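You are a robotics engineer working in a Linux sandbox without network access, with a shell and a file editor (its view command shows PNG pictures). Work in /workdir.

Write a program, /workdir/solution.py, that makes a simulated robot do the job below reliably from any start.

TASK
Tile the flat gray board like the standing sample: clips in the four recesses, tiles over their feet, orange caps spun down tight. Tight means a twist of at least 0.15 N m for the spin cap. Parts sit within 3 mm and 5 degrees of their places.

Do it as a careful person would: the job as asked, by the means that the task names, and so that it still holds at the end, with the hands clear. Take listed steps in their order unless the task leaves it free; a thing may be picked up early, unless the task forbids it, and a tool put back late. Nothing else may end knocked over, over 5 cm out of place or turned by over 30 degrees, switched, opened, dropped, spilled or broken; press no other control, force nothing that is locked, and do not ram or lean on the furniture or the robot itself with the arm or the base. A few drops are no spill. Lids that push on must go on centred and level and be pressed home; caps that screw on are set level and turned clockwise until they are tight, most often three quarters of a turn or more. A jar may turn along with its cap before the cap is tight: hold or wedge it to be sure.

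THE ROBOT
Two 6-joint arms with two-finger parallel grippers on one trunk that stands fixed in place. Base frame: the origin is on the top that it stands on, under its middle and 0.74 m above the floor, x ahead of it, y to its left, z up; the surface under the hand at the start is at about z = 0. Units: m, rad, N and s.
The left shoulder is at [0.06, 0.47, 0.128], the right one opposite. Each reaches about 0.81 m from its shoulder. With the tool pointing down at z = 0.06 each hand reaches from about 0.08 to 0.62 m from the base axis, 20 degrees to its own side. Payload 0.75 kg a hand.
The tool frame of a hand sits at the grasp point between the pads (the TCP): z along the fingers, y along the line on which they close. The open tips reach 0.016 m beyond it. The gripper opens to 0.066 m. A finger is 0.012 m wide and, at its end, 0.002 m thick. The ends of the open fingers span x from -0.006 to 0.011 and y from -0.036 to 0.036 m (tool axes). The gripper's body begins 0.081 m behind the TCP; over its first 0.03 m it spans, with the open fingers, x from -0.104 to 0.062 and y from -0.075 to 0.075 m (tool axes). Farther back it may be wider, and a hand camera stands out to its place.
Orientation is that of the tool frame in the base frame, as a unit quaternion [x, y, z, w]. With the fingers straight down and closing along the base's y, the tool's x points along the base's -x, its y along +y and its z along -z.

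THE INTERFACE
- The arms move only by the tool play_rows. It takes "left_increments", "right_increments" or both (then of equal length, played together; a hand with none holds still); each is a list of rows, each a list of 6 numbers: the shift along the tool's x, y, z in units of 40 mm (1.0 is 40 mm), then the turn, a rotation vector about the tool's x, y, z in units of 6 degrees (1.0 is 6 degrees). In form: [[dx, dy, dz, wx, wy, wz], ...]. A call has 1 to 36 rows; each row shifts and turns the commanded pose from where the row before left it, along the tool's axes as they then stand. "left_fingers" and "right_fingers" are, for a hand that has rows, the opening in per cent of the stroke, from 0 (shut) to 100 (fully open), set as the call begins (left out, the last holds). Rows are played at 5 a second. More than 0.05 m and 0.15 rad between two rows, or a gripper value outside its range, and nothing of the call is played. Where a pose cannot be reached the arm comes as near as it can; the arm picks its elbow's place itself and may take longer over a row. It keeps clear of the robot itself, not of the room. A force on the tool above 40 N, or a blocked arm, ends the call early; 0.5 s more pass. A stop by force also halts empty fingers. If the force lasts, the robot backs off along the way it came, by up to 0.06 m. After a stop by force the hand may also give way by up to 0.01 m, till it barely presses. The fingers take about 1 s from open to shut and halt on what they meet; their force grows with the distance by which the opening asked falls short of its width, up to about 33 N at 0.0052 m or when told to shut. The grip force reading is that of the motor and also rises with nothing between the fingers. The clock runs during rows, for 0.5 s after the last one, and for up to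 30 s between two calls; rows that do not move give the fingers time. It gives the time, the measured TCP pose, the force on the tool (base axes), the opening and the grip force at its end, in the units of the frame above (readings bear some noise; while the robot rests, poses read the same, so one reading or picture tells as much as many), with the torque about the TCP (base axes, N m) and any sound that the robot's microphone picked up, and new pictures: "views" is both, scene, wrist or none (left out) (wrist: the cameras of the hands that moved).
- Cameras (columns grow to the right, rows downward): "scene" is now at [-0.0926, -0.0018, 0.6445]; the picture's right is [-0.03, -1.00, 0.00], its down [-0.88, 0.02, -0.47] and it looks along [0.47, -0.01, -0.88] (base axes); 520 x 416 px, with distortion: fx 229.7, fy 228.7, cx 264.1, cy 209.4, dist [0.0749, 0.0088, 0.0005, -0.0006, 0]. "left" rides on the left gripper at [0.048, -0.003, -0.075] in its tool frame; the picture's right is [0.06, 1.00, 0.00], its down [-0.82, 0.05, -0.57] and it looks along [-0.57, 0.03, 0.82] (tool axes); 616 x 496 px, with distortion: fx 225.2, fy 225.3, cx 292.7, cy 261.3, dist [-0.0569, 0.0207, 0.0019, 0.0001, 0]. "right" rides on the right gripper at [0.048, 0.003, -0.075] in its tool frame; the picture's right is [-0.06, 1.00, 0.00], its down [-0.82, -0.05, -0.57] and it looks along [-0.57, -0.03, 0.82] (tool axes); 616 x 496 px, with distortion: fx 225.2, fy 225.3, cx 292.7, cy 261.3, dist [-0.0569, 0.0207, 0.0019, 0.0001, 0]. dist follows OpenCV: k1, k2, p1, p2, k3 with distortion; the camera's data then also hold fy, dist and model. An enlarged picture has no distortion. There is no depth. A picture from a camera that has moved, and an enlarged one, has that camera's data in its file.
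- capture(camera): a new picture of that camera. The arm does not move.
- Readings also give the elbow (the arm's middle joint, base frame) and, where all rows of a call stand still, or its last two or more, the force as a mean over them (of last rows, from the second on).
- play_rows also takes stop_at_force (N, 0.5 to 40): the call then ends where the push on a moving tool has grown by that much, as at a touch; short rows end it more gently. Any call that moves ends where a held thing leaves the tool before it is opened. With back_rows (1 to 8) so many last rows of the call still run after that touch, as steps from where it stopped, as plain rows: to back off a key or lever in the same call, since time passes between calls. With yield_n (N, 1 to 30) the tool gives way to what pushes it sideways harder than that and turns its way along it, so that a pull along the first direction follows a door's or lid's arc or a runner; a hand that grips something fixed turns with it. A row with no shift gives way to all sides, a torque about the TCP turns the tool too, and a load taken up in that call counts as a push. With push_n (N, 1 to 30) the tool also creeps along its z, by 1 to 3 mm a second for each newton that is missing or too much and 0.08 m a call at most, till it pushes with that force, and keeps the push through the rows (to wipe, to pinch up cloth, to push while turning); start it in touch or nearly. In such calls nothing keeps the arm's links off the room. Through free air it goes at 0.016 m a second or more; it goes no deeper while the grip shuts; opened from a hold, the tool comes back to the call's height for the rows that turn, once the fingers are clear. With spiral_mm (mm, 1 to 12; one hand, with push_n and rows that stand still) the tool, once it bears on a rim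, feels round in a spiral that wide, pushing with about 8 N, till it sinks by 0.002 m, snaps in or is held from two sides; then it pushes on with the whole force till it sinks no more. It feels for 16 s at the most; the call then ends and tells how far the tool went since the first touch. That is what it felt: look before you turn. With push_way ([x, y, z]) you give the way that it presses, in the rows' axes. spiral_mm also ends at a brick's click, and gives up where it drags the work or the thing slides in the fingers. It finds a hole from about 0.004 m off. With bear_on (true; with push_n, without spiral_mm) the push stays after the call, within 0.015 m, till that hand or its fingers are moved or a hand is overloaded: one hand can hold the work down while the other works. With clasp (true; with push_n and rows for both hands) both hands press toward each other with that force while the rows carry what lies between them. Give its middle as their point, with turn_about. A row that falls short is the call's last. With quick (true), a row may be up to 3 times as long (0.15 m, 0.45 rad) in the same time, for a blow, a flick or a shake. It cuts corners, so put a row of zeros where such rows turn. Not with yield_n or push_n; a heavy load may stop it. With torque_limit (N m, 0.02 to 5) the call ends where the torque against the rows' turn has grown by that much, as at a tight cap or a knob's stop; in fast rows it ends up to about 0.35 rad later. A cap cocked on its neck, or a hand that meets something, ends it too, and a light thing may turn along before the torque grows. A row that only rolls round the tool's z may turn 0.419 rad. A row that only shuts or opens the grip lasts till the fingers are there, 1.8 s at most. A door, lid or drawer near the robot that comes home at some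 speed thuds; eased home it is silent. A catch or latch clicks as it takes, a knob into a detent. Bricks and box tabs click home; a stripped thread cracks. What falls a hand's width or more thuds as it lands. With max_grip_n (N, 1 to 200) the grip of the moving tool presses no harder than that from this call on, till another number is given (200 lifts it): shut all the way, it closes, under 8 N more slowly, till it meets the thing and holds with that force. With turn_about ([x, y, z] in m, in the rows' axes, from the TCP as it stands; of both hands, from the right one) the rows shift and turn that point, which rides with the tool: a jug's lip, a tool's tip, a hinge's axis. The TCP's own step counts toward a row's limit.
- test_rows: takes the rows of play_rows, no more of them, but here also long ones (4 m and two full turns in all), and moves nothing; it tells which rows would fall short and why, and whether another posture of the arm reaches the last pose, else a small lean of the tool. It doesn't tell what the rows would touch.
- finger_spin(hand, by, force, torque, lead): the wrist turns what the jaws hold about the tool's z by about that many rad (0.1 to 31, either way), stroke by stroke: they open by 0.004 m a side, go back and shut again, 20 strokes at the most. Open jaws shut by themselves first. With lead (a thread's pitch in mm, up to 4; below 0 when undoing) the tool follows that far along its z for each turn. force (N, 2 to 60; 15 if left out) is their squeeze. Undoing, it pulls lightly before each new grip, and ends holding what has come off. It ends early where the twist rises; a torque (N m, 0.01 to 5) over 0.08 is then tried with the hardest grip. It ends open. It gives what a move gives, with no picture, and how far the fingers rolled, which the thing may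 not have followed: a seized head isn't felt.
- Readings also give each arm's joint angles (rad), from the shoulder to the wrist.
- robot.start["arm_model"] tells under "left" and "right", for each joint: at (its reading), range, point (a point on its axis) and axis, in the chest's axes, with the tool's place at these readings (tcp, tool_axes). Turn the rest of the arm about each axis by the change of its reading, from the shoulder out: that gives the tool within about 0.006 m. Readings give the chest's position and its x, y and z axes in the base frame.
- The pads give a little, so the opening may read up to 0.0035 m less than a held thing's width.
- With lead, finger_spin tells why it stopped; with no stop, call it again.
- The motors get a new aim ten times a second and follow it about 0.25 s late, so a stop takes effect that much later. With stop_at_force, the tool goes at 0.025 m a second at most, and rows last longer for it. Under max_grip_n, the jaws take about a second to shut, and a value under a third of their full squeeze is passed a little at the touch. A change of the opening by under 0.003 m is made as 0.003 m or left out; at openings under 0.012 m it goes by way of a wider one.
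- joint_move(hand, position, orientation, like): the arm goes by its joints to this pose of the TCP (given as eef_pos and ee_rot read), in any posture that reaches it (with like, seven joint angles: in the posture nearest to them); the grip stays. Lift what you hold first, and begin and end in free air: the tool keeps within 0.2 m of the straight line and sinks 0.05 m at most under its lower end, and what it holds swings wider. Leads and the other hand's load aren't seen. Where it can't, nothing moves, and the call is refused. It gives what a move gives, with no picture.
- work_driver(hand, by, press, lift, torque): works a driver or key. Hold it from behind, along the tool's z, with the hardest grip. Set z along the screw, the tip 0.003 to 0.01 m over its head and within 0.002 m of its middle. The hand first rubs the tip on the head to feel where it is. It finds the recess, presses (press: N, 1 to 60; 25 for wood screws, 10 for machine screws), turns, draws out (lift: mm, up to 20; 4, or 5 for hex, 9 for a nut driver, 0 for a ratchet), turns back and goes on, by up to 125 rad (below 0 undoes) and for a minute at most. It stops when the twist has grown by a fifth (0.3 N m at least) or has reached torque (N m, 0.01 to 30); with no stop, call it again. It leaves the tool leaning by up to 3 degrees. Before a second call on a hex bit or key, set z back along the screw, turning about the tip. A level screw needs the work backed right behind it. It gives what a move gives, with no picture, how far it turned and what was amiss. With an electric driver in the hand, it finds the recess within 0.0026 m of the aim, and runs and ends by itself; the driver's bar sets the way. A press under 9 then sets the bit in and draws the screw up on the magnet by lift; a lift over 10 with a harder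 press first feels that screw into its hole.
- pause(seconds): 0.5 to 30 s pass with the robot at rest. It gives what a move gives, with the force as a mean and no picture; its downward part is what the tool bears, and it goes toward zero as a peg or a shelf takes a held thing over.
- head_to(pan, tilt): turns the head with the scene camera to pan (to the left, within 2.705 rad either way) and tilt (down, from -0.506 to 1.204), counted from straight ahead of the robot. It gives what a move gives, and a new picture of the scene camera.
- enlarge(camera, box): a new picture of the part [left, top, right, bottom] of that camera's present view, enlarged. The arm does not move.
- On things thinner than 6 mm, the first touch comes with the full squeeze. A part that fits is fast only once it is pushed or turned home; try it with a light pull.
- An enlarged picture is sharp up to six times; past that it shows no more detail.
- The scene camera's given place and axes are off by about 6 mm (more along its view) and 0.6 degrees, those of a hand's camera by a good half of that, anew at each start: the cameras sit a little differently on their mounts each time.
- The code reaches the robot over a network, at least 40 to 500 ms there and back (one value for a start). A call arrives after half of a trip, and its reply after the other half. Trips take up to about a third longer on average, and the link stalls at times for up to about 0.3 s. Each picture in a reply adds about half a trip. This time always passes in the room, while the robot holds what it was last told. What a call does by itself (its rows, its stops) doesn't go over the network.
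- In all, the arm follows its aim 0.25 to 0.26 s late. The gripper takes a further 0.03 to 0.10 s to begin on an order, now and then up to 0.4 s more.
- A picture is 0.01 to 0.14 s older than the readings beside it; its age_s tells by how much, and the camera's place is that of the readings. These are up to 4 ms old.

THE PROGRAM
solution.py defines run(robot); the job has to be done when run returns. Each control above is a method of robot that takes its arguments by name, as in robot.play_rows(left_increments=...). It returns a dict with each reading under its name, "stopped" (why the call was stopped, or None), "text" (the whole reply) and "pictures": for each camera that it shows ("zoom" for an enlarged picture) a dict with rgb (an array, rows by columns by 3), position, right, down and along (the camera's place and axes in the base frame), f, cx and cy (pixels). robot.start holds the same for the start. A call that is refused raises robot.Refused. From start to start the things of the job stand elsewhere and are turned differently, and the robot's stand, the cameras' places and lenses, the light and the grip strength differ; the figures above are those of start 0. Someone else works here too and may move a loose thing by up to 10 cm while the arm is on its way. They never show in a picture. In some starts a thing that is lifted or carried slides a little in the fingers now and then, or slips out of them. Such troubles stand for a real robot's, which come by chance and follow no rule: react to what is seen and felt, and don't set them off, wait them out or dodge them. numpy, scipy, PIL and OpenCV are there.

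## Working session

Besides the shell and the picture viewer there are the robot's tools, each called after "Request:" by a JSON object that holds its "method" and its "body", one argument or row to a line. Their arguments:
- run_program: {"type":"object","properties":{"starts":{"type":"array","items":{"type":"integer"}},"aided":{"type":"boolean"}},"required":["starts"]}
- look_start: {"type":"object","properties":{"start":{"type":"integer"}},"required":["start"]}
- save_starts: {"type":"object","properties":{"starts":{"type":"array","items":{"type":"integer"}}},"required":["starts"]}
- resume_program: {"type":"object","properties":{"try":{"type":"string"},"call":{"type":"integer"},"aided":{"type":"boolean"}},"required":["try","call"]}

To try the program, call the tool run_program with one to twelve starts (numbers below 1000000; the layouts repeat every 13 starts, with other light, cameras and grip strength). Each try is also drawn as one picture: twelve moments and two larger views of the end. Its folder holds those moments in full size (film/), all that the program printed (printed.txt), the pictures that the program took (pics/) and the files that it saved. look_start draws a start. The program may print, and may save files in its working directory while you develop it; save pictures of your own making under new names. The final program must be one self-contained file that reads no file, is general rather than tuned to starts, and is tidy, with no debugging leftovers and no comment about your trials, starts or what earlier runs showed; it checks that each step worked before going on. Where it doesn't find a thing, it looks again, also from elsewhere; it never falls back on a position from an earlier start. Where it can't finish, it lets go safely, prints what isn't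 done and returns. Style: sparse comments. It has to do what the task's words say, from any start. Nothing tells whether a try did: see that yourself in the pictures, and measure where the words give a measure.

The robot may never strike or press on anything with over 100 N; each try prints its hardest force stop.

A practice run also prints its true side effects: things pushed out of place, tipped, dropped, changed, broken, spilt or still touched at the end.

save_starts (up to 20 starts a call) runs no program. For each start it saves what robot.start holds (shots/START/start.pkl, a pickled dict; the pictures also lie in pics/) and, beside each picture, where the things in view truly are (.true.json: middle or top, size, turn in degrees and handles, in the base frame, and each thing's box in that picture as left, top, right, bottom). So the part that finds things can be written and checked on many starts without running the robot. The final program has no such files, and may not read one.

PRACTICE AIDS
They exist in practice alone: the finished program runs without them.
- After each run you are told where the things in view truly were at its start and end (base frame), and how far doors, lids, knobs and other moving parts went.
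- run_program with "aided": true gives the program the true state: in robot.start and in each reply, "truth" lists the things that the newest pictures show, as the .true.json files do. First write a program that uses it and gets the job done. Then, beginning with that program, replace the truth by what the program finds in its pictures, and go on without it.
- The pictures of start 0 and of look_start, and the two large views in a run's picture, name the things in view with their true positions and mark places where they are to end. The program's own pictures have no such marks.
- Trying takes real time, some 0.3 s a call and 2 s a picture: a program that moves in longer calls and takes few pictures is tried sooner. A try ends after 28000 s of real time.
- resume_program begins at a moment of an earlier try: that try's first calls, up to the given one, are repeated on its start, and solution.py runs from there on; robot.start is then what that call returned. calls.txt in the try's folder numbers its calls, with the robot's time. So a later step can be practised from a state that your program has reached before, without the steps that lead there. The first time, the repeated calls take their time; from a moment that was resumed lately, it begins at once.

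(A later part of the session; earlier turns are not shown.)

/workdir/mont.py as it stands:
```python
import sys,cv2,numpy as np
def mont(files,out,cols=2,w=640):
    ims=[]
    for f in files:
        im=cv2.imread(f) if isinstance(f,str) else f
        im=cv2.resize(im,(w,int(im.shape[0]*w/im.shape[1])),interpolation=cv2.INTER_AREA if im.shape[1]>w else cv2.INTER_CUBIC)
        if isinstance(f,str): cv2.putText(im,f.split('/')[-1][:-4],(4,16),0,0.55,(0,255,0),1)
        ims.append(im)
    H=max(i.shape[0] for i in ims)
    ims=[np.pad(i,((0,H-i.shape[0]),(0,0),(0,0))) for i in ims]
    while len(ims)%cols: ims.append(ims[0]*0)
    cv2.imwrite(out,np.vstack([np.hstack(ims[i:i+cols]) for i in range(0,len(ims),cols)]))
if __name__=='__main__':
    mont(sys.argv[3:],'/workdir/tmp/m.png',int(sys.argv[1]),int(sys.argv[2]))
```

```bash
cd /workdir && awk '/STEP 3/{c++} c>=2 && c<=7' runs/044_start136/log.txt | grep -v "sight\|^  *[-0-9.]* \[\|inspect\|CHECKP" | sed 's/  */ /g; s/\[ /[/g; s/stopped in row.*torque.*/TQ/' | cut -c1-150 | head -64
```

```text
 STEP 3 cap_clip cap -0.031 -0.07
 fetch cap [138.25 -102.21 0. ] right direct [-30.86 -70.25 38. ] lean 0 y -0 cost 0.6
 grasp r c547 t 761.7 [140.27 -101.98 12.89] [-1.14 0.32 0.76 -0.19 0.29 0.09] F [0.9 -0.2 0.9] w 49.9 
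#36 stem [-0.85 -0.33 0.02 0. -0. -1.52] 0.75 33
 TRUTH clip [-32. -70. 35.] yaw 0 tilt 0 [0.013, 0.056] {} est [-31.71 -70.58 13.02] -1.6
 aligned r c557 t 773.4 [-32.46 -70.49 61.86] [-0.75 0.09 0.86 0.21 -0.19 -0.11] F [2.5 2.9 0.8] w 26.9 
 sunk r c561 t 776.9 [-31.73 -70.31 49.44] [-0.02 0.27 0.44 -0.01 -0.44 0.07] F [2. 2.3 0. ] w 26.9 
 aligned r c561 t 776.9 [-31.73 -70.31 49.44] [-0.02 0.27 3.44 -0.01 -0.44 0.07] F [2. 2.3 0. ] w 26.9 
 sunk r c562 t 777.8 [-31.11 -71.18 43.42] [0.6 -0.6 0.42 0.07 -0.11 -0.09] F [0.7 0.1 1.7] w 26.9 
 TRUTH cap [-32. -71. 51.] yaw -86 tilt 0 [0.038, 0.064] {} est [-31.47 -70.04 39.05] 60.0
 ready r c569 t 788.5 [-31.83 -70.33 50.95] [-0.12 0.26 -1.1 0.11 0.02 0.18] F [1.9 2.2 0.7] w 39.8 
 turned r c571 t 797.5 [-31.61 -70. 48.67] F [1.4 1.6 1.8] w 26.1 
 TRUTH cap [-31. -70. 49.] yaw -1 tilt 0 [0.036, 0.062] {} est [-31.47 -70.04 39.05] 60.0
 ready r c576 t 803.5 [-31.53 -70.94 49.76] [0.18 -0.36 -2.29 0.1 0.03 0.3 ] F [-0.1 -1.6 -0.3] w 40.2 
 turned r c578 t 812.2 [-30.1 -68.87 47.58] F [0.8 -2.1 1. ] w 25.4 
 TRUTH cap [-30. -69. 46.] yaw 84 tilt 0 [0.033, 0.059] {} est [-31.47 -70.04 39.05] 60.0
 ready r c583 t 818.0 [-32.31 -71.18 50.32] [-0.6 -0.6 -1.73 -0.31 0.42 0.27] F [-0.7 -1.9 -0.3] w 39.4 
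 turned r c585 t 826.8 [-30.2 -69.52 47.74] F [-0.2 -4. 6.6] w 25.4 
 TRUTH cap [-31. -69. 44.] yaw -11 tilt 0 [0.031, 0.057] {} est [-31.47 -70.04 39.05] 60.0
 ready r c594 t 835.7 [-31.23 -70.73 50.96] [0.48 -0.15 -1.09 -0.62 0.25 0.03] F [-1.9 -2.7 0. ] w 40.2 
 turned r c596 t 844.5 [-30.74 -69.14 48.55] F [-0.3 0.3 8.9] w 25.4 
 TRUTH cap [-31. -70. 42.] yaw 77 tilt 0 [0.029, 0.055] {} est [-31.47 -70.04 39.05] 60.0
 ready r c601 t 850.2 [-31.67 -69.92 53.53] [0.03 0.66 1.47 -1.03 0.53 0.33] F [-2. -3.8 -0.7] w 40.6 
 turned r c603 t 859.4 [-27.94 -65.79 54.18] F [0.4 1. 9.6] w 0.0 
 TRUTH cap [-31. -71. 42.] yaw 76 tilt 0 [0.029, 0.055] {} est [-31.47 -70.04 39.05] 60.0
 ready r c613 t 869.1 [-31.7 -69.34 54.16] [0.01 1.24 2.1 -0.6 0.82 -0.35] F [0.4 1.5 0. ] w 40.2 
 turned r c615 t 878.3 [-30.23 -67.37 55.38] F [-0.1 -0.7 0.7] w 0.0 
 TRUTH cap [-31. -70. 42.] yaw 74 tilt 0 [0.029, 0.055] {} est [-31.47 -70.04 39.05] 60.0
 ready r c620 t 884.1 [-32.27 -71.2 51.89] [-0.56 -0.62 -0.16 -0.35 0.65 0.38] F [1.5 1.7 0. ] w 40.2 
 turned r c622 t 893.0 [-30.79 -70.61 49.54] F [0.7 0.1 -0.1] w 26.5 
 TRUTH cap [-31. -70. 39.] yaw -20 tilt 0 [0.026, 0.052] {} est [-31.47 -70.04 39.05] 60.0
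 ready r c625 t 897.0 [-31.82 -71.16 49.82] [-0.11 -0.58 -2.23 -0.18 0.44 -0.4 ] F [-0.4 -1. -0.9] w 39.4 
 !! c627 play_rows TQ
 turned r c627 t 901.9 [-31.33 -69.04 49.43] F [-1.5 -0.9 0.1] w 26.5 TQ
 twist [0.0, -0.09, 0.14, 0.16, 0.13, 0.03, 0.15, 0.24, 0.19, 0.23, 0.24, 0.29, 0.28, 0.34, 0.34]
 TRUTH cap [-31. -70. 39.] yaw 80 tilt 0 [0.026, 0.052] {} est [-31.47 -70.04 39.05] 60.0
 ALL r(0,61)0 y(0,-61)-2 w(61,0)-1 w(-63,1)-1 c(-31,-70)-4 c(30,71)-1 c(-31,71)0 c(30,-70)-1
 TRUTH cap [-31. -70. 39.] yaw 80 tilt 0 [0.026, 0.052] {} est [-31.47 -70.04 39.05] 60.0
 ready r c652 t 929.0 [-31.81 -70.62 52.66] [-0.1 -0.04 0.61 0.53 -0.26 -0.16] F [0.5 1.8 1.2] w 40.2 
 !! c654 play_rows stopped in row 9 (right hand): the held thing left the tool; the commanded pose is now the measured one []
 TROUBLE stopped in row 9 (right hand): the held thing left the tool; the commanded pose is now the measured one
 STEP 3 cap_clip cap -0.031 -0.07
 TRUTH cap [-30. -69. 39.] yaw 84 tilt 0 [0.026, 0.052] {} est [-31.47 -70.04 39.05] 60.0
 ready r c666 t 954.4 [-31.89 -71. 52.37] [-0.18 -0.42 0.32 0.13 -0.09 -0.05] F [2.7 5.1 0. ] w 40.2 
 !! c668 play_rows TQ
 turned r c668 t 960.8 [-31.33 -68.43 52.63] F [0.2 -2. -0.4] w 1.2 TQ
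 twist [0.0, 0.13, 0.28, 0.27, 0.3, 0.32]
 TRUTH cap [-31. -71. 39.] yaw 83 tilt 0 [0.026, 0.052] {} est [-31.47 -70.04 39.05] 60.0
 ALL r(0,61)0 y(-1,-60)0 w(62,0)0 w(-63,0)-1 c(-31,-71)-2 c(30,71)-1 c(-30,71)0 c(31,-70)1
 TRUTH cap [-31. -71. 39.] yaw 83 tilt 0 [0.026, 0.052] {} est [-31.47 -70.04 39.05] 60.0
 ready r c683 t 978.1 [-32.01 -70.11 53.15] [-0.3 0.47 1.1 0.52 -0.26 0.16] F [1. 2.2 0.6] w 39.8 
 !! c685 play_rows stopped in row 8 (right hand): the held thing left the tool; the commanded pose is now the measured one []
 TROUBLE stopped in row 8 (right hand): the held thing left the tool; the commanded pose is now the measured one
 STEP 3 cap_clip cap -0.031 -0.07
 TRUTH cap [-31. -71. 39.] yaw 85 tilt 0 [0.026, 0.052] {} est [-31.47 -70.04 39.05] 60.0
 ready r c700 t 1004.8 [-31.57 -70.04 49.59] [0.14 0.54 -2.46 -1.07 0.18 0.25] F [-0.7 -2.3 -0.8] w 40.2 
 !! c702 play_rows TQ
 turned r c702 t 1007.0 [-30.74 -69.92 49.71] F [0.2 1.7 -2.9] w 25.4 TQ
 twist [0.0, -0.28, 0.13, 0.2, 0.29, 0.29]
 TRUTH cap [-30. -70. 39.] yaw 78 tilt 0 [0.026, 0.052] {} est [-31.47 -70.04 39.05] 60.0
 ALL r(0,62)0 y(0,-59)0 w(62,0)0 w(-62,1)-1 c(-30,-70)-1 c(30,71)-1 c(-30,71)0 c(31,-70)1
 TRUTH cap [-30. -70. 39.] yaw 78 tilt 0 [0.026, 0.052] {} est [-30.78 -69.47 27.24] 60.0
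 ready r c721 t 1030.5 [-31.2 -70.13 38.87] [0.51 0.45 -1.37 0.79 -0.85 0.14] F [0. 1.7 0.5] w 40.2 
 turned r c723 t 1039.3 [-32.06 -70.58 40.88] F [0.9 2.2 0. ] w 25.4 
```

```bash
cd /workdir && grep -E "^#(3[7-9]|4[0-3]) " runs/044_start136/log.txt | sed 's/  */ /g'; python3 mont.py 4 400 runs/044_start136/v0{37,38,39,42}.jpg; grep -n "def overlap" -A22 dev/p2.py; grep -h "sight cap False" runs/036*/log.txt | sed 's/.*colour//' | awk '{print $1}' | sort -n | awk '{a[NR]=$1} END {print NR; for(i=1;i<=30;i++) printf "%s ", a[i]}'
```

```text
#37 sight cap False [-0.59 -0.06 1.05 -0.77 -0.69 -0. ] share 1.00 n 60 colour 0.42 seen 1.00
#38 sight cap False [-0.59 0.21 -2.31 -0.94 -0.62 -0. ] share 1.00 n 60 colour 0.20 seen 1.00
#39 sight cap False [-3.1 2.71 5.26 -1.09 5.63 -0. ] share 0.30 n 18 colour 0.20 seen 1.00
#40 sight cap False [-2.9 2.94 5.07 -1.39 2.58 -0. ] share 0.29 n 16 colour 0.21 seen 0.99
#41 sight cap False [-2.85 2.65 2.7 -1.54 4.28 -0. ] share 0.28 n 17 colour 0.20 seen 1.00
#42 sight cap False [-2.03 2.31 0.48 4.06 2.63 0.01] share 0.29 n 18 colour 0.24 seen 1.00
#43 sight cap False [-2.16 2.46 2.64 1.8 3.86 0. ] share 0.28 n 17 colour 0.25 seen 1.00
386:def overlap(view, kind, T):
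387-    """The share of a part's visible outline that has its colour, and the share that is in sight."""
388-    whole = view.draw([apply(T, s) for s in coloured(kind)]) > 0
389-    part = whole & (view.hidden == 0)
390-    in_frame = np.mean([((uv > 0) & (uv < view.size)).all(1).mean() for uv in
391-                        (view.project(apply(T, s)) for s in solids(kind))])
392-    return (view.score(kind)[part].mean(), in_frame * part.sum() / whole.sum()) if part.any() else (0.0, 0.0)
393-
394-
395-def resting(move, turn):
396-    return doubt((move, move, 0.01), (0.01, 0.01, turn))
397-
398-
399-def disc(low, high):
400-    return lambda x, y: (np.hypot(x, y) >= low * MM) & (np.hypot(x, y) < high * MM)
401-
402-
403-def traces(views, kind, plan, z):
404-    """For each cell at height z, how much of a part's colour stands out there, and at what turn."""
405-    def tile(grow):
406-        return lambda x, y: (abs(x) < TILE_W / 2 + grow) & (abs(y) < TILE_LENGTH[kind] / 2 + grow)
407-    spread = plan.spread(views, lambda v: v.score(kind), z)
408-    if kind not in TILE_LENGTH:
548
0.23 0.23 0.28 0.28 0.29 0.31 0.32 0.34 0.34 0.35 0.35 0.35 0.35 0.36 0.36 0.38 0.41 0.41 0.42 0.42 0.45 0.47 0.47 0.47 0.48 0.48 0.48 0.49 0.49 0.49 
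```

View /workdir/tmp/m.png

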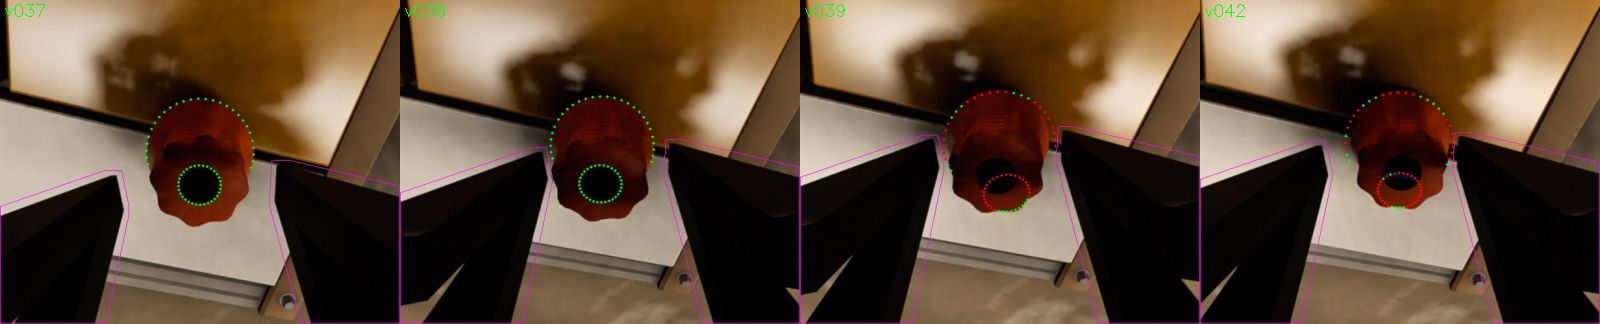

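```bash
cd /workdir && ls && wc -l p*.py dev/*.py 2>/dev/null | tail -40 && cat build.sh
```

```text
build.sh
dev
lg.sh
mont.py
pics
plot.py
runs
shots
solution.py
start0
tmp
    22 plot.py
    19 dev/chaos.py
   125 dev/dbg.py
    27 dev/e2.py
    21 dev/e3.py
    31 dev/e4.py
    31 dev/exp_common.py
    35 dev/kin.py
     6 dev/off.py
   105 dev/p1.py
   467 dev/p2.py
   312 dev/p3.py
   255 dev/p4.py
   156 dev/p5.py
   547 dev/p6.py
    44 dev/vis0.py
    23 dev/x1.py
    29 dev/x10.py
    23 dev/x11.py
    82 dev/x12.py
    90 dev/x13.py
    24 dev/x14.py
     6 dev/x15.py
    24 dev/x16.py
     9 dev/x17.py
    60 dev/x2.py
    38 dev/x3.py
    13 dev/x4.py
    20 dev/x5.py
    43 dev/x6.py
     6 dev/x7.py
    56 dev/x8.py
     8 dev/x9.py
  2757 total
#!/bin/sh
cd /workdir && cat dev/p1.py dev/p2.py dev/p3.py dev/p4.py dev/p5.py dev/p6.py "$@" > solution.py && python3 -c "import ast;ast.parse(open('/workdir/solution.py').read())"
```

```bash
cd /workdir && cat dev/p1.py dev/p2.py
```

```text
"""Tiles the board like the sample: clips, then tiles, then caps.

Places are kept in the board's frame: origin on the bench under the board's middle,
x away from the robot, y to its left. Units are m and rad.
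"""
import collections
import contextlib
import copy
import itertools

import cv2
import numpy as np
from scipy.optimize import least_squares
from scipy.spatial.transform import Rotation

MM, DEG = 0.001, np.pi / 180
SIDE = {'left': 1, 'right': -1}


class Trouble(Exception):
    """A step did not work out."""


# ---------------------------------------------------------------- geometry

def rot(v):
    return cv2.Rodrigues(np.array(v, float))[0]


def rz(a):
    return rot([0, 0, a])


def ry(a):
    return rot([0, a, 0])


def rotvec(R):
    return Rotation.from_matrix(R).as_rotvec()


def pose(R=np.eye(3), p=(0, 0, 0)):
    T = np.eye(4)
    T[:3, :3], T[:3, 3] = R, p
    return T


def shift(x=0, y=0, z=0):
    return pose(p=(x, y, z))


def up(T, height):
    return shift(z=height) @ T


def flat(x, y, z, yaw=0):
    return pose(rz(yaw), (x, y, z))


def nudge(v):
    return pose(rot(v[3:6]), v[:3])


def unnudge(T):
    return np.r_[T[:3, 3], rotvec(T[:3, :3])]


def inv(T):
    return pose(T[:3, :3].T, -T[:3, :3].T @ T[:3, 3])


def apply(T, P):
    return np.asarray(P) @ T[:3, :3].T + T[:3, 3]


def yaw_of(T):
    return np.arctan2(-T[0, 1], T[1, 1])


def tilt_of(T):
    return np.arccos(np.clip(T[2, 2], -1, 1))


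def lying(T, z):
    return flat(*T[:2, 3], z, yaw_of(T))


def wrap(a, period=2 * np.pi):
    return (a + period / 2) % period - period / 2


def apart(A, B):
    return np.linalg.norm(A[:2, 3] - B[:2, 3])


def box(x0, x1, y0, y1, z0, z1):
    return np.array(list(itertools.product((x0, x1), (y0, y1), (z0, z1))), float)


def ring(radius, z, n=24):
    a = np.arange(n) * 2 * np.pi / n
    return np.column_stack([radius * np.cos(a), radius * np.sin(a), np.full(n, z)])


DOWN = pose(np.diag([-1.0, 1, -1]))


# ---------------------------------------------------------------- the parts

BOARD_TOP, RAIL_TOP, RECESS_DEPTH = 16 * MM, 21 * MM, 3 * MM
JOINT_X, CLIP_Y, ROW_PITCH, HALF_Y = 31 * MM, 70 * MM, 62 * MM, 61 * MM
TILE_W, TILE_H, CLIP_H, CAP_H = 58 * MM, 10 * MM, 43 * MM, 26 * MM
TILE_LENGTH = {'white': 0.24, 'grey': 0.24, 'red': 0.118, 'yellow': 0.118, 'green': 0.118}
STOCK = {'clip': 4, 'cap': 4, 'white': 2, 'grey': 1, 'red': 1, 'yellow': 1, 'green': 1}
RECESSES = [(x * JOINT_X, y * CLIP_Y) for x in (1, -1) for y in (1, -1)]
BOARD_COLOUR = np.array([1.0, 0.9, 0.77])
TINTS = {'clip': (220, 28, 0.32), 'cap': (20, 11, 0.66), 'red': (-3, 13, 0.5), 'yellow': (50, 15, 0.55),
         'green': (135, 35, 0.3)}  # hue, its range either way, least saturation


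def solids(kind):
    """Corner points of a part's convex pieces. A tile's length and a stem's width run along y."""
    if kind == 'clip':
        return [box(-18, 18, -12, 12, 0, 3) * MM, box(-1, 1, -5, 5, 3, 42.7) * MM]
    if kind == 'cap':
        return [np.vstack([ring(18, 0), ring(18, 1.5), ring(13, 8)]) * MM,
                np.vstack([ring(13.5, 8), ring(13.5, 26)]) * MM]
    half = TILE_LENGTH[kind] / 2
    return [box(-TILE_W / 2, TILE_W / 2, -half, half, 0, TILE_H)]


def corners(kind, T=np.eye(4)):
    return apply(T, np.vstack(solids(kind)))


def coloured(kind):
    """The pieces that show a part's colour: of a tile, its top alone."""
    return [s[s[:, 2] > 0] if kind in TILE_LENGTH else s for s in solids(kind)]


def attitudes(kind):
    """Ways in which a fallen part may lie, about the middle of its outline."""
    if kind in TILE_LENGTH:
        ways = [(a, b, 0) for a in (0, 12, -12, 25, -25) for b in (0, 20, -20)]
    else:
        tips = [(0, 0), (100, 0), (0, 113) if kind == 'clip' else (180, 0)]
        ways = [(a, b, yaw) for a, b in tips for yaw in range(0, 360, 20)]
    return [pose(rz(yaw * DEG) @ rot([a * DEG, b * DEG, 0])) @ shift(z=-10 * MM) for a, b, yaw in ways]


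def finger_solids(width):
    """What the fingers hide from their own camera, in the tool's frame."""
    def cut(side, z, back, front, inner, outer):
        return box(back, front, side * (500 * width + inner), side * (500 * width + outer), z, z)
    return [np.vstack([cut(s, 14.8, -1.2, 8.7, -0.3, 1.9), cut(s, -43, -23, 17, 4, 42)]) * MM for s in (1, -1)]


# ---------------------------------------------------------------- pictures

def ramp(v, low, high):
    return np.clip((v - low) / (high - low), 0, 1)


class View:
    """A picture, and the pose T of the camera that took it."""

    def __init__(self, picture, gains=1.0):
        self.rgb = cv2.GaussianBlur((picture['rgb'] * np.float32(gains)).astype(np.float32), (0, 0), 0.7)
        self.size = np.array(self.rgb.shape[1::-1])
        self.f = np.array([picture['f'], picture.get('fy') or picture['f']], float)
        self.centre = np.array([picture['cx'], picture['cy']]) - 0.5
        self.dist = np.zeros(5) if picture.get('dist') is None else np.array(picture['dist'], float)
        u, _, vt = np.linalg.svd(np.column_stack([picture[k] for k in ('right', 'down', 'along')]))
        self.T = pose(u @ vt, picture['position'])
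        self.pale = self.rgb.min(2)
        self.chroma = self.rgb.max(2) - self.pale
        self.hidden = np.zeros(self.rgb.shape[:2], np.uint8)
        self.scores = {}

    def project(self, P):
        C = apply(inv(self.T), P)
        x, y = (np.clip(C[..., i] / np.maximum(C[..., 2], 1e-3), -4, 4) for i in (0, 1))
        k1, k2, p1, p2, k3 = self.dist
        r = x * x + y * y
        g = 1 + r * (k1 + r * (k2 + r * k3))
        return np.stack([x * g + 2 * p1 * x * y + p2 * (r + 2 * x * x),
                         y * g + 2 * p2 * x * y + p1 * (r + 2 * y * y)], -1) * self.f + self.centre

    def draw(self, hulls, margin=0):
        mask = np.zeros_like(self.hidden)
        for P in hulls:
            if apply(inv(self.T), P)[:, 2].min() > 0.005:
                i, j = np.triu_indices(len(P), 1) if len(P) <= 16 else ([], [])
                uv = np.clip(self.project(np.vstack([P, (P[i] + P[j]) / 2])), -2e3, 2e3)
                cv2.fillConvexPoly(mask, cv2.convexHull(np.round(uv * 8).astype(np.int32)), 1, shift=3)
        return cv2.dilate(mask, np.ones((2 * margin + 1,) * 2, np.uint8))

    def without(self, hulls, margin=3):
        """A copy in which whatever these solids cover counts as hidden."""
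        other = copy.copy(self)
        other.hidden = self.hidden | self.draw(hulls, margin)
        return other

    def moved(self, T):
        other = copy.copy(self)
        other.T = T
        return other

    def shows(self, uv, border=4):
        col, row = np.moveaxis(np.clip(uv + 0.5, 0, self.size - 1).astype(int), -1, 0)
        return (uv > border).all(-1) & (uv < self.size - 1 - border).all(-1) & (self.hidden[row, col] == 0)

    def colour_at(self, P):
        uv = self.project(P)
        col, row = uv[self.shows(uv)].round().astype(int).T
        return self.rgb[row, col]

    def score(self, kind):
        """How much each pixel looks like this kind of part, from 0 to 1."""
        if kind not in self.scores:
            hue, sat, val = cv2.split(cv2.cvtColor(self.rgb / 255, cv2.COLOR_RGB2HSV))

            def tint(middle, half, least):
                near = ramp(-abs(wrap(hue - middle, 360)), -half - 2, -half + 2)
                return near * ramp(sat, least - 0.06, least + 0.06) * ramp(val, 0.1, 0.2)
            if kind in ('white', 'grey'):
                bench = np.median(self.pale[val > 0.25]) if (val > 0.25).any() else 0
                level = (self.pale - bench) / max(self.pale.max() - bench, 1)
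                self.scores[kind] = (ramp(level, 0.3, 0.6) * ramp(-sat, -0.3, -0.2) if kind == 'white' else
                                     ramp(self.rgb[..., 2] / (self.rgb[..., 0] + 1), 0.88, 0.98)
                                     * ramp(-sat, -0.4, -0.3) * ramp(val, 0.18, 0.26) * ramp(-level, -0.6, -0.4))
            else:
                self.scores[kind] = tint(*TINTS[kind])
        return self.scores[kind]

    def shade(self, kind):
        """An image that brightens from a tile of this kind outward."""
        return {'white': -self.pale, 'grey': self.rgb}.get(kind, -self.chroma)

    def lookup(self, image, P):
        """The image's values at a grid of points, and where they are in sight."""
        uv = self.project(P).astype(np.float32)
        return cv2.remap(image.astype(np.float32), uv, None, cv2.INTER_LINEAR), self.shows(uv, 2)


# ---------------------------------------------------------------- fitting shapes to edges

def segment(a, b, outward, count, margin=0.1):
    """Marks along an edge: rows of point, direction and outward side."""
    a, b = np.array(a, float), np.array(b, float)
    along = (b - a) / np.linalg.norm(b - a)
    P = a + np.linspace(margin, 1 - margin, count)[:, None] * (b - a)
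    return np.hstack([P, np.tile(np.r_[along, outward], (count, 1))])


def rectangle(x, y, z, half_x, half_y, count_x, count_y):
    return [segment((x + s * half_x, y - half_y, z), (x + s * half_x, y + half_y, z), (s, 0, 0), count_y, 0.05)
            for s in (1, -1)] + [
            segment((x - half_x, y + s * half_y, z), (x + half_x, y + s * half_y, z), (0, s, 0), count_x, 0.1)
            for s in (1, -1)]


def circle(radius, z, count):
    out = ring(1, 0, count)
    return np.hstack([ring(radius, z, count), np.cross([0, 0, 1], out), out])


def silhouette(view, T, solid, spacing):
    hull = solid[cv2.convexHull(view.project(apply(T, solid)).astype(np.float32), returnPoints=False)[:, 0]]
    eye, marks = apply(inv(T), view.T[:3, 3]), []
    for a, b in zip(hull, np.roll(hull, -1, 0)):
        out = np.cross(b - a, a - eye)
        out *= np.sign(out @ (a - solid.mean(0))) / (np.linalg.norm(out) + 1e-12)
        marks.append(segment(a, b, out, max(2, int(np.linalg.norm(b - a) / spacing)), 0.15))
    return np.vstack(marks)


RIMS = np.vstack([m for x, y in RECESSES for m in rectangle(x, y, BOARD_TOP, 19 * MM, 13 * MM, 14, 10)])
STRIPES = np.vstack([
    segment((9 * k + 1.25 * s, a, 16), (9 * k + 1.25 * s, b, 16), (1000 * s, 0, 0), (b - a) // 12)
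    for k in range(-12, 13) for s in (1, -1)
    for a, b in ([(-120, -85), (-53, 53), (85, 120)] if 0 < abs(k) < 6 else [(-120, 120)])]) * np.repeat([MM, 1, MM], 3)


def rim_marks(view, T):
    return [(view, RIMS, view.rgb[..., 0])]


def board_marks(view, T):
    P = apply(T, STRIPES[:, :3])
    wide = np.linalg.norm(view.project(P + T[:3, 0] * 2.5 * MM) - view.project(P), axis=1) > 1.8
    return rim_marks(view, T) + [(view, STRIPES[wide], view.rgb[..., 0])]


def finger_marks(width):
    marks = []
    for s in (1, -1):
        def at(x, out, z):
            return np.array([x, s * (500 * width - 0.28 + out), z]) * MM
        marks += [segment(at(-1.2, 0, 14.8), at(8.7, 0, 14.8), (0, -s, 0), 8),
                  segment(at(-1.2, 0, 14.8), at(-10.3, 2.58, -10.2), (0, -s, 0), 14, 0.06),
                  segment(at(8.7, 2.16, 14.8), at(10.5, 12.58, -1.2), (1, 0, 0), 12)]
    return lambda view, T: [(view, np.vstack(marks), view.rgb.mean(2))]


def clip_marks(view, T, seated=False):
    foot, stem = solids('clip')
    image = view.rgb[..., 0] - view.rgb[..., 2]
    rim = np.vstack(rectangle(0, 0, 3 * MM, 18 * MM, 12 * MM, 14, 10)) if seated else silhouette(view, T, foot, 2 * MM)
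    return [(view.without([apply(T, stem)]), rim, image),
            (view.without([apply(T, foot)]), silhouette(view, T, stem, 2 * MM), image)]


def seated_marks(view, T):
    return clip_marks(view, T, True)


def standing_marks(tiles):
    """What is to be seen of a seated clip among these tiles."""
    def marks(view, T):
        (around, rim, image), (above, stem, _) = seated_marks(view, T)
        return [(around.without(tiles), rim, image), (above, stem[stem[:, 2] > 18 * MM], image)]
    return marks


def stem_marks(view, T):
    return [(view, np.vstack(rectangle(0, 0, CLIP_H - 0.2 * MM, MM, 5 * MM, 8, 14)), view.rgb[..., 0] - view.rgb[..., 2])]


def cap_marks(view, T):
    eye = apply(inv(T), view.T[:3, 3])
    flange = circle(18 * MM, 0, 48)
    flange[:, 2] = 1.5 * MM * (flange[:, 6:9] @ eye < 18 * MM)
    body = apply(T, np.vstack([ring(14, 8), ring(14, 26)]) * MM)
    return [(view, circle(6 * MM, CAP_H, 32), view.rgb[..., 0]), (view.without([body]), flange, view.rgb)]


def tile_marks(kind, crowded):
    """A tile's top edges; close to other things, only edges that lead away from its own colour count."""
    half = TILE_LENGTH[kind] / 2
    rim = np.vstack(rectangle(0, 0, TILE_H, TILE_W / 2 - 0.5 * MM, half - 0.7 * MM, 20, int(half / 1.5 / MM)))
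    return lambda view, T: [(view, rim, view.shade(kind) if crowded else view.rgb)]


def marks_of(kind, upright=True):
    if kind in TILE_LENGTH:
        return tile_marks(kind, not upright)
    if kind == 'cap' and not upright:
        return lambda view, T: [(view.without([apply(T, b)]), silhouette(view, T, a, 3 * MM), -255 * view.score(kind))
                                for a, b in itertools.permutations(solids(kind))]
    return {'clip': clip_marks, 'cap': cap_marks}[kind]


def end_marks(kind, far_marks=0):
    """A tile's ends and, if asked for, its far edge; the near one has a bright bevel."""
    *sides, a, b = rectangle(0, 0, TILE_H, TILE_W / 2 - 0.5 * MM, TILE_LENGTH[kind] / 2 - 0.5 * MM, 24, far_marks)
    return lambda view, T: [(view, np.vstack([a, b, sides[int(T[0, 0] < 0)]]), view.shade(kind))]


def find_edges(view, image, T, marks, reach):
    """Looks across each mark for an edge; a one-channel image must brighten outward."""
    P = apply(T, marks[:, :3])
    uv = view.project(P)
    keep = view.shows(uv)
    marks, P, uv = marks[keep], P[keep], uv[keep]
    if not len(P):
        return None
    along = view.project(P + marks[:, 3:6] @ T[:3, :3].T * 1e-4) - uv
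    along /= np.linalg.norm(along, axis=1, keepdims=True) + 1e-12
    normal = along[:, ::-1] * [-1, 1]
    outward = view.project(P + marks[:, 6:9] @ T[:3, :3].T * 1e-4) - uv
    normal *= np.sign((normal * outward).sum(1, keepdims=True))
    span = np.clip(reach * view.f[0] / np.maximum(apply(inv(view.T), P)[:, 2], 0.02), 2, 40)[:, None]
    steps = np.arange(-np.ceil(span.max()) - 2, np.ceil(span.max()) + 2.1, 0.5)
    line = uv[:, None] + normal[:, None] * steps[:, None]
    profile = sum(cv2.remap(np.ascontiguousarray(image), (line + along[:, None] * k).astype(np.float32), None,
                            cv2.INTER_LINEAR, borderMode=cv2.BORDER_REPLICATE) for k in (-1, 0, 1)) / 3
    slope, steps = profile[:, 2:] - profile[:, :-2], steps[1:-1]
    if slope.ndim == 3:
        slope = np.sqrt((slope ** 2).mean(2))
    slope = slope * view.shows(line[:, 1:-1], 1)
    best = (slope * (abs(steps) <= span) * np.exp(-0.5 * (steps / span) ** 2)).argmax(1)
    peak = slope[np.arange(len(P)), best]
    weight = np.maximum(slope - 0.5 * peak[:, None], 0) * (abs(steps - steps[best][:, None]) <= 2)
    offset = (weight * steps).sum(1) / (weight.sum(1) + 1e-9)
    return view, marks, uv + normal * offset[:, None], normal, peak, span[:, 0]


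def doubt(move, turn, pivot=(0, 0, 0)):
    """Information matrix of a pose that is unsure by so many mm and degrees about a pivot."""
    A = np.eye(6)
    A[:3, 3:] = np.cross(np.eye(3), pivot)
    sigma = np.r_[np.broadcast_to(move, 3) * MM, np.broadcast_to(turn, 3) * DEG]
    return np.linalg.inv(A @ np.diag(sigma ** 2) @ A.T)


class Fit:
    """Moves a shape from `start` till its marks lie on edges; reaches are in mm."""

    def __init__(self, views, marks, start, prior, reaches, least=2.5):
        self.T, self.info, self.share, self.count = start, np.zeros((6, 6)), 0.0, 0
        for reach in reaches:
            found = [find_edges(v, image, self.T, m, reach * MM)
                     for view in views for v, m, image in marks(view, self.T)]
            found = [f for f in found if f]
            if not found:
                self.share, self.count = 0.0, 0
                return
            peak, span = (np.concatenate([f[k] for f in found]) for k in (4, 5))
            for _ in range(4):
                miss, J = (np.concatenate(a) for a in zip(*(self.residuals(*f[:4]) for f in found)))
                weight = (peak > least) / (1 + (miss / np.maximum(0.6, span / 4)) ** 2)
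                self.info = J.T @ (J * weight[:, None])
                pull = J.T @ (weight * miss) + prior @ unnudge(inv(start) @ self.T)
                self.T = self.T @ nudge(-np.linalg.solve(self.info + prior, pull))
            self.marks = np.vstack([f[1] for f in found])
            self.good = (peak > least) & (abs(miss) < np.maximum(1.0, span / 2.5))
            self.share, self.count = self.good.mean(), int(self.good.sum())

    def residuals(self, view, marks, target, normal):
        P, C = marks[:, :3], inv(view.T) @ self.T
        Q = apply(C, P)
        g = normal * view.f / Q[:, 2:]
        g = np.column_stack([g, -(g * Q[:, :2]).sum(1) / Q[:, 2]]) @ C[:3, :3]
        return ((view.project(apply(self.T, P)) - target) * normal).sum(1), np.hstack([g, np.cross(P, g)])


# ---------------------------------------------------------------- searching the bench

class Plan:
    """A grid over the bench on which pictures are compared with outlines."""

    def __init__(self, x0, x1, y0, y1, cell=2 * MM):
        self.cell = cell
        self.X, self.Y = np.meshgrid(np.arange(x0, x1, cell), np.arange(y0, y1, cell), indexing='ij')

    def spread(self, views, image_of, z):
        P = np.stack([self.X, self.Y, np.full_like(self.X, z)], -1)
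        layers = [view.lookup(image_of(view), P) for view in views]
        count = sum(seen.astype(np.float32) for _, seen in layers)
        return sum(value * seen for value, seen in layers) / np.maximum(count, 1), np.minimum(count, 1)

    def stencil(self, inside, radius, yaw):
        k = np.arange(-int(radius / self.cell), int(radius / self.cell) + 1) * self.cell
        x, y = np.meshgrid(k, k, indexing='ij')
        mask = inside(x * np.cos(yaw) + y * np.sin(yaw), y * np.cos(yaw) - x * np.sin(yaw)).astype(np.float32)
        return mask / mask.sum()

    def match(self, value, seen, inner, outer, radius, yaws):
        """For each cell the best contrast between two regions round it, and the turn that gives it."""
        best, turn = np.full(value.shape, -np.inf), np.zeros(value.shape)
        for yaw in yaws:
            means = []
            for region in (inner, outer):
                k = self.stencil(region, radius, yaw)
                total, share = (cv2.filter2D(a.astype(np.float32), -1, k, borderType=cv2.BORDER_CONSTANT)
                                for a in (value * seen, seen))
                means.append(total / np.maximum(share, 0.7))
            contrast = means[0] - means[1]
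            turn[contrast > best] = yaw
            best = np.maximum(best, contrast)
        return best, turn

    def peaks(self, score, turn, least, spacing, most):
        score, out = score.copy(), []
        while len(out) < most and score.max() > least:
            i = np.unravel_index(score.argmax(), score.shape)
            out.append(flat(self.X[i], self.Y[i], 0, turn[i]))
            score[np.hypot(self.X - self.X[i], self.Y - self.Y[i]) < spacing] = -np.inf
        return out


def find_board(view, plan, turns, tilts=(0,)):
    """The board's pose by its four dark recesses; the camera may be tilted by any of these degrees."""
    def recess(grow):
        return lambda x, y: (abs(abs(x) - JOINT_X) < 19 * MM + grow) & (abs(abs(y) - CLIP_Y) < 13 * MM + grow)
    starts = []
    for a, b in itertools.product(tilts, repeat=2):
        tilt = shift(*view.T[:3, 3]) @ pose(rot([a * DEG, b * DEG, 0])) @ shift(*-view.T[:3, 3])
        value, seen = plan.spread([view.moved(tilt @ view.T)], lambda v: v.pale, BOARD_TOP)
        around = cv2.morphologyEx(value, cv2.MORPH_CLOSE, np.ones((int(0.044 / plan.cell) | 1,) * 2, np.uint8))
        dark = ramp(1 - (value + 5) / (around + 5), 0.25, 0.55)
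        score, turn = plan.match(dark, seen, recess(0), lambda x, y: recess(9 * MM)(x, y) & ~recess(3 * MM)(x, y),
                                 0.11, np.arange(-turns, turns + 1, 4) * DEG)
        starts += [(score.max() - 0.1 * k, inv(tilt) @ T) for k, T in enumerate(plan.peaks(score, turn, 0.1, 0.02, 3))]
    fits = [Fit([view], rim_marks, T, doubt(15, (3, 3, 8) if len(tilts) > 1 else (1, 1, 10)), (9, 7, 5, 3, 2))
            for _, T in sorted(starts, key=lambda s: -s[0])[:8]]
    return max(fits, key=lambda f: f.count * f.share, default=None)


def overlap(view, kind, T):
    """The share of a part's visible outline that has its colour, and the share that is in sight."""
    whole = view.draw([apply(T, s) for s in coloured(kind)]) > 0
    part = whole & (view.hidden == 0)
    in_frame = np.mean([((uv > 0) & (uv < view.size)).all(1).mean() for uv in
                        (view.project(apply(T, s)) for s in solids(kind))])
    return (view.score(kind)[part].mean(), in_frame * part.sum() / whole.sum()) if part.any() else (0.0, 0.0)


def resting(move, turn):
    return doubt((move, move, 0.01), (0.01, 0.01, turn))


def disc(low, high):
    return lambda x, y: (np.hypot(x, y) >= low * MM) & (np.hypot(x, y) < high * MM)


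def traces(views, kind, plan, z):
    """For each cell at height z, how much of a part's colour stands out there, and at what turn."""
    def tile(grow):
        return lambda x, y: (abs(x) < TILE_W / 2 + grow) & (abs(y) < TILE_LENGTH[kind] / 2 + grow)
    spread = plan.spread(views, lambda v: v.score(kind), z)
    if kind not in TILE_LENGTH:
        return plan.match(*spread, disc(0, 17), disc(34, 40), 0.04, [0])
    return plan.match(*spread, tile(-MM), lambda x, y: tile(9 * MM)(x, y) & ~tile(2 * MM)(x, y),
                      TILE_LENGTH[kind] / 2 + 0.016, np.arange(0, 180, 4) * DEG)


def find_parts(views, kind, plan):
    """Poses of the parts of one kind that stand upright on the bench."""
    if kind in TILE_LENGTH:
        starts = [[T] for T in plan.peaks(*traces(views, kind, plan, TILE_H), 0.4, 0.055, 4)]
    else:
        layers = ((2, 0, 12), (35, 0, 3)) if kind == 'clip' else ((2, 0, 17), (26, 7, 13))
        score = sum(share * plan.match(*plan.spread(views, lambda v: v.score(kind), height * MM),
                                       disc(low, high), disc(25, 30), 0.03, [0])[0]
                    for share, (height, low, high) in zip((0.7, 0.3), layers))
        yaws = np.arange(0, 180, 30) * DEG if kind == 'clip' else [0]
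        starts = [[T @ flat(0, 0, 0, a) for a in yaws] for T in plan.peaks(score, score * 0, 0.25, 0.024, 10)]
    out = []
    for group in starts:
        near = [v for v in views if v.shows(v.project(corners(kind, group[0]))).any()]
        fits = [Fit(near, marks_of(kind), T, resting(10, 30), (6, 4, 2.5, 1.5, 1.5), 4) for T in group]
        best = max(fits, key=lambda f: f.share)
        colour, sight = max((overlap(v, kind, best.T) for v in near), key=lambda o: o[1], default=(0, 0))
        out.append((best.share * colour, best, colour, sight))
    parts = []
    for _, fit, colour, sight in sorted(out, key=lambda o: -o[0]):
        if fit.share > 0.5 and colour > 0.55 and sight > 0.35 and not any(same_spot(kind, fit.T, T) for T in parts):
            parts.append(fit.T)
    return parts


def find_fallen(views, kind, plan):
    """The pose of a part that may lie any way up and at any height, from views from several sides; or None."""
    scores = [view.score(kind) * (view.hidden == 0) for view in views]
    totals = [score.sum() for score in scores]

    def agreement(T):
        shared = either = 0.0
        for view, score, total in zip(views, scores, totals):
            mask = view.draw([apply(T, s) for s in coloured(kind)]) > view.hidden
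            inside = score[mask].sum()
            shared, either = shared + inside, either + mask.sum() + total - inside
        return shared / max(either, 1)
    spots = [up(T, z) for z in np.arange(10, 60, 8) * MM for T in plan.peaks(*traces(views, kind, plan, z), 0.08, 0.02, 1)]
    starts = [max((T @ way for T in spots), key=agreement) for way in attitudes(kind)] if spots else []
    starts = sorted(starts, key=agreement)[::-1]
    few = [T for k, T in enumerate(starts) if sum(S[:3, 2] @ T[:3, 2] > 0.99 for S in starts[:k]) < 3][:12]
    reaches = (15, 12, 8) * (kind in TILE_LENGTH) + (8, 6, 4, 3, 2, 2)
    fits = [Fit(views, marks_of(kind, False), T, doubt(10, 15), reaches, 4) for T in few]
    best = max(fits, key=lambda f: agreement(f.T) * f.share, default=None)
    colour = best and max(overlap(view, kind, best.T)[0] for view in views)
    if best: [LOG('fallen', kind, best.T[:3, 3] * 1000, 'tilt %.0f share %.2f n %d colour %.2f agree %.2f' % (tilt_of(best.T) / DEG, best.share, best.count, colour, agreement(best.T)), view=v, shape=(kind, best.T)) for v in views]
    if not best or best.share < 0.5 or best.count < 40 or colour < 0.6:
        return None
    return lying(best.T, best.T[2, 3]) if tilt_of(best.T) < (1.5 if kind in TILE_LENGTH else 4) * DEG else best.T


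def same_spot(kind, A, B):
    x, y = abs((inv(A) @ B)[:2, 3])
    return x < 0.04 and y < TILE_LENGTH[kind] * 0.8 if kind in TILE_LENGTH else np.hypot(x, y) < 0.026
```

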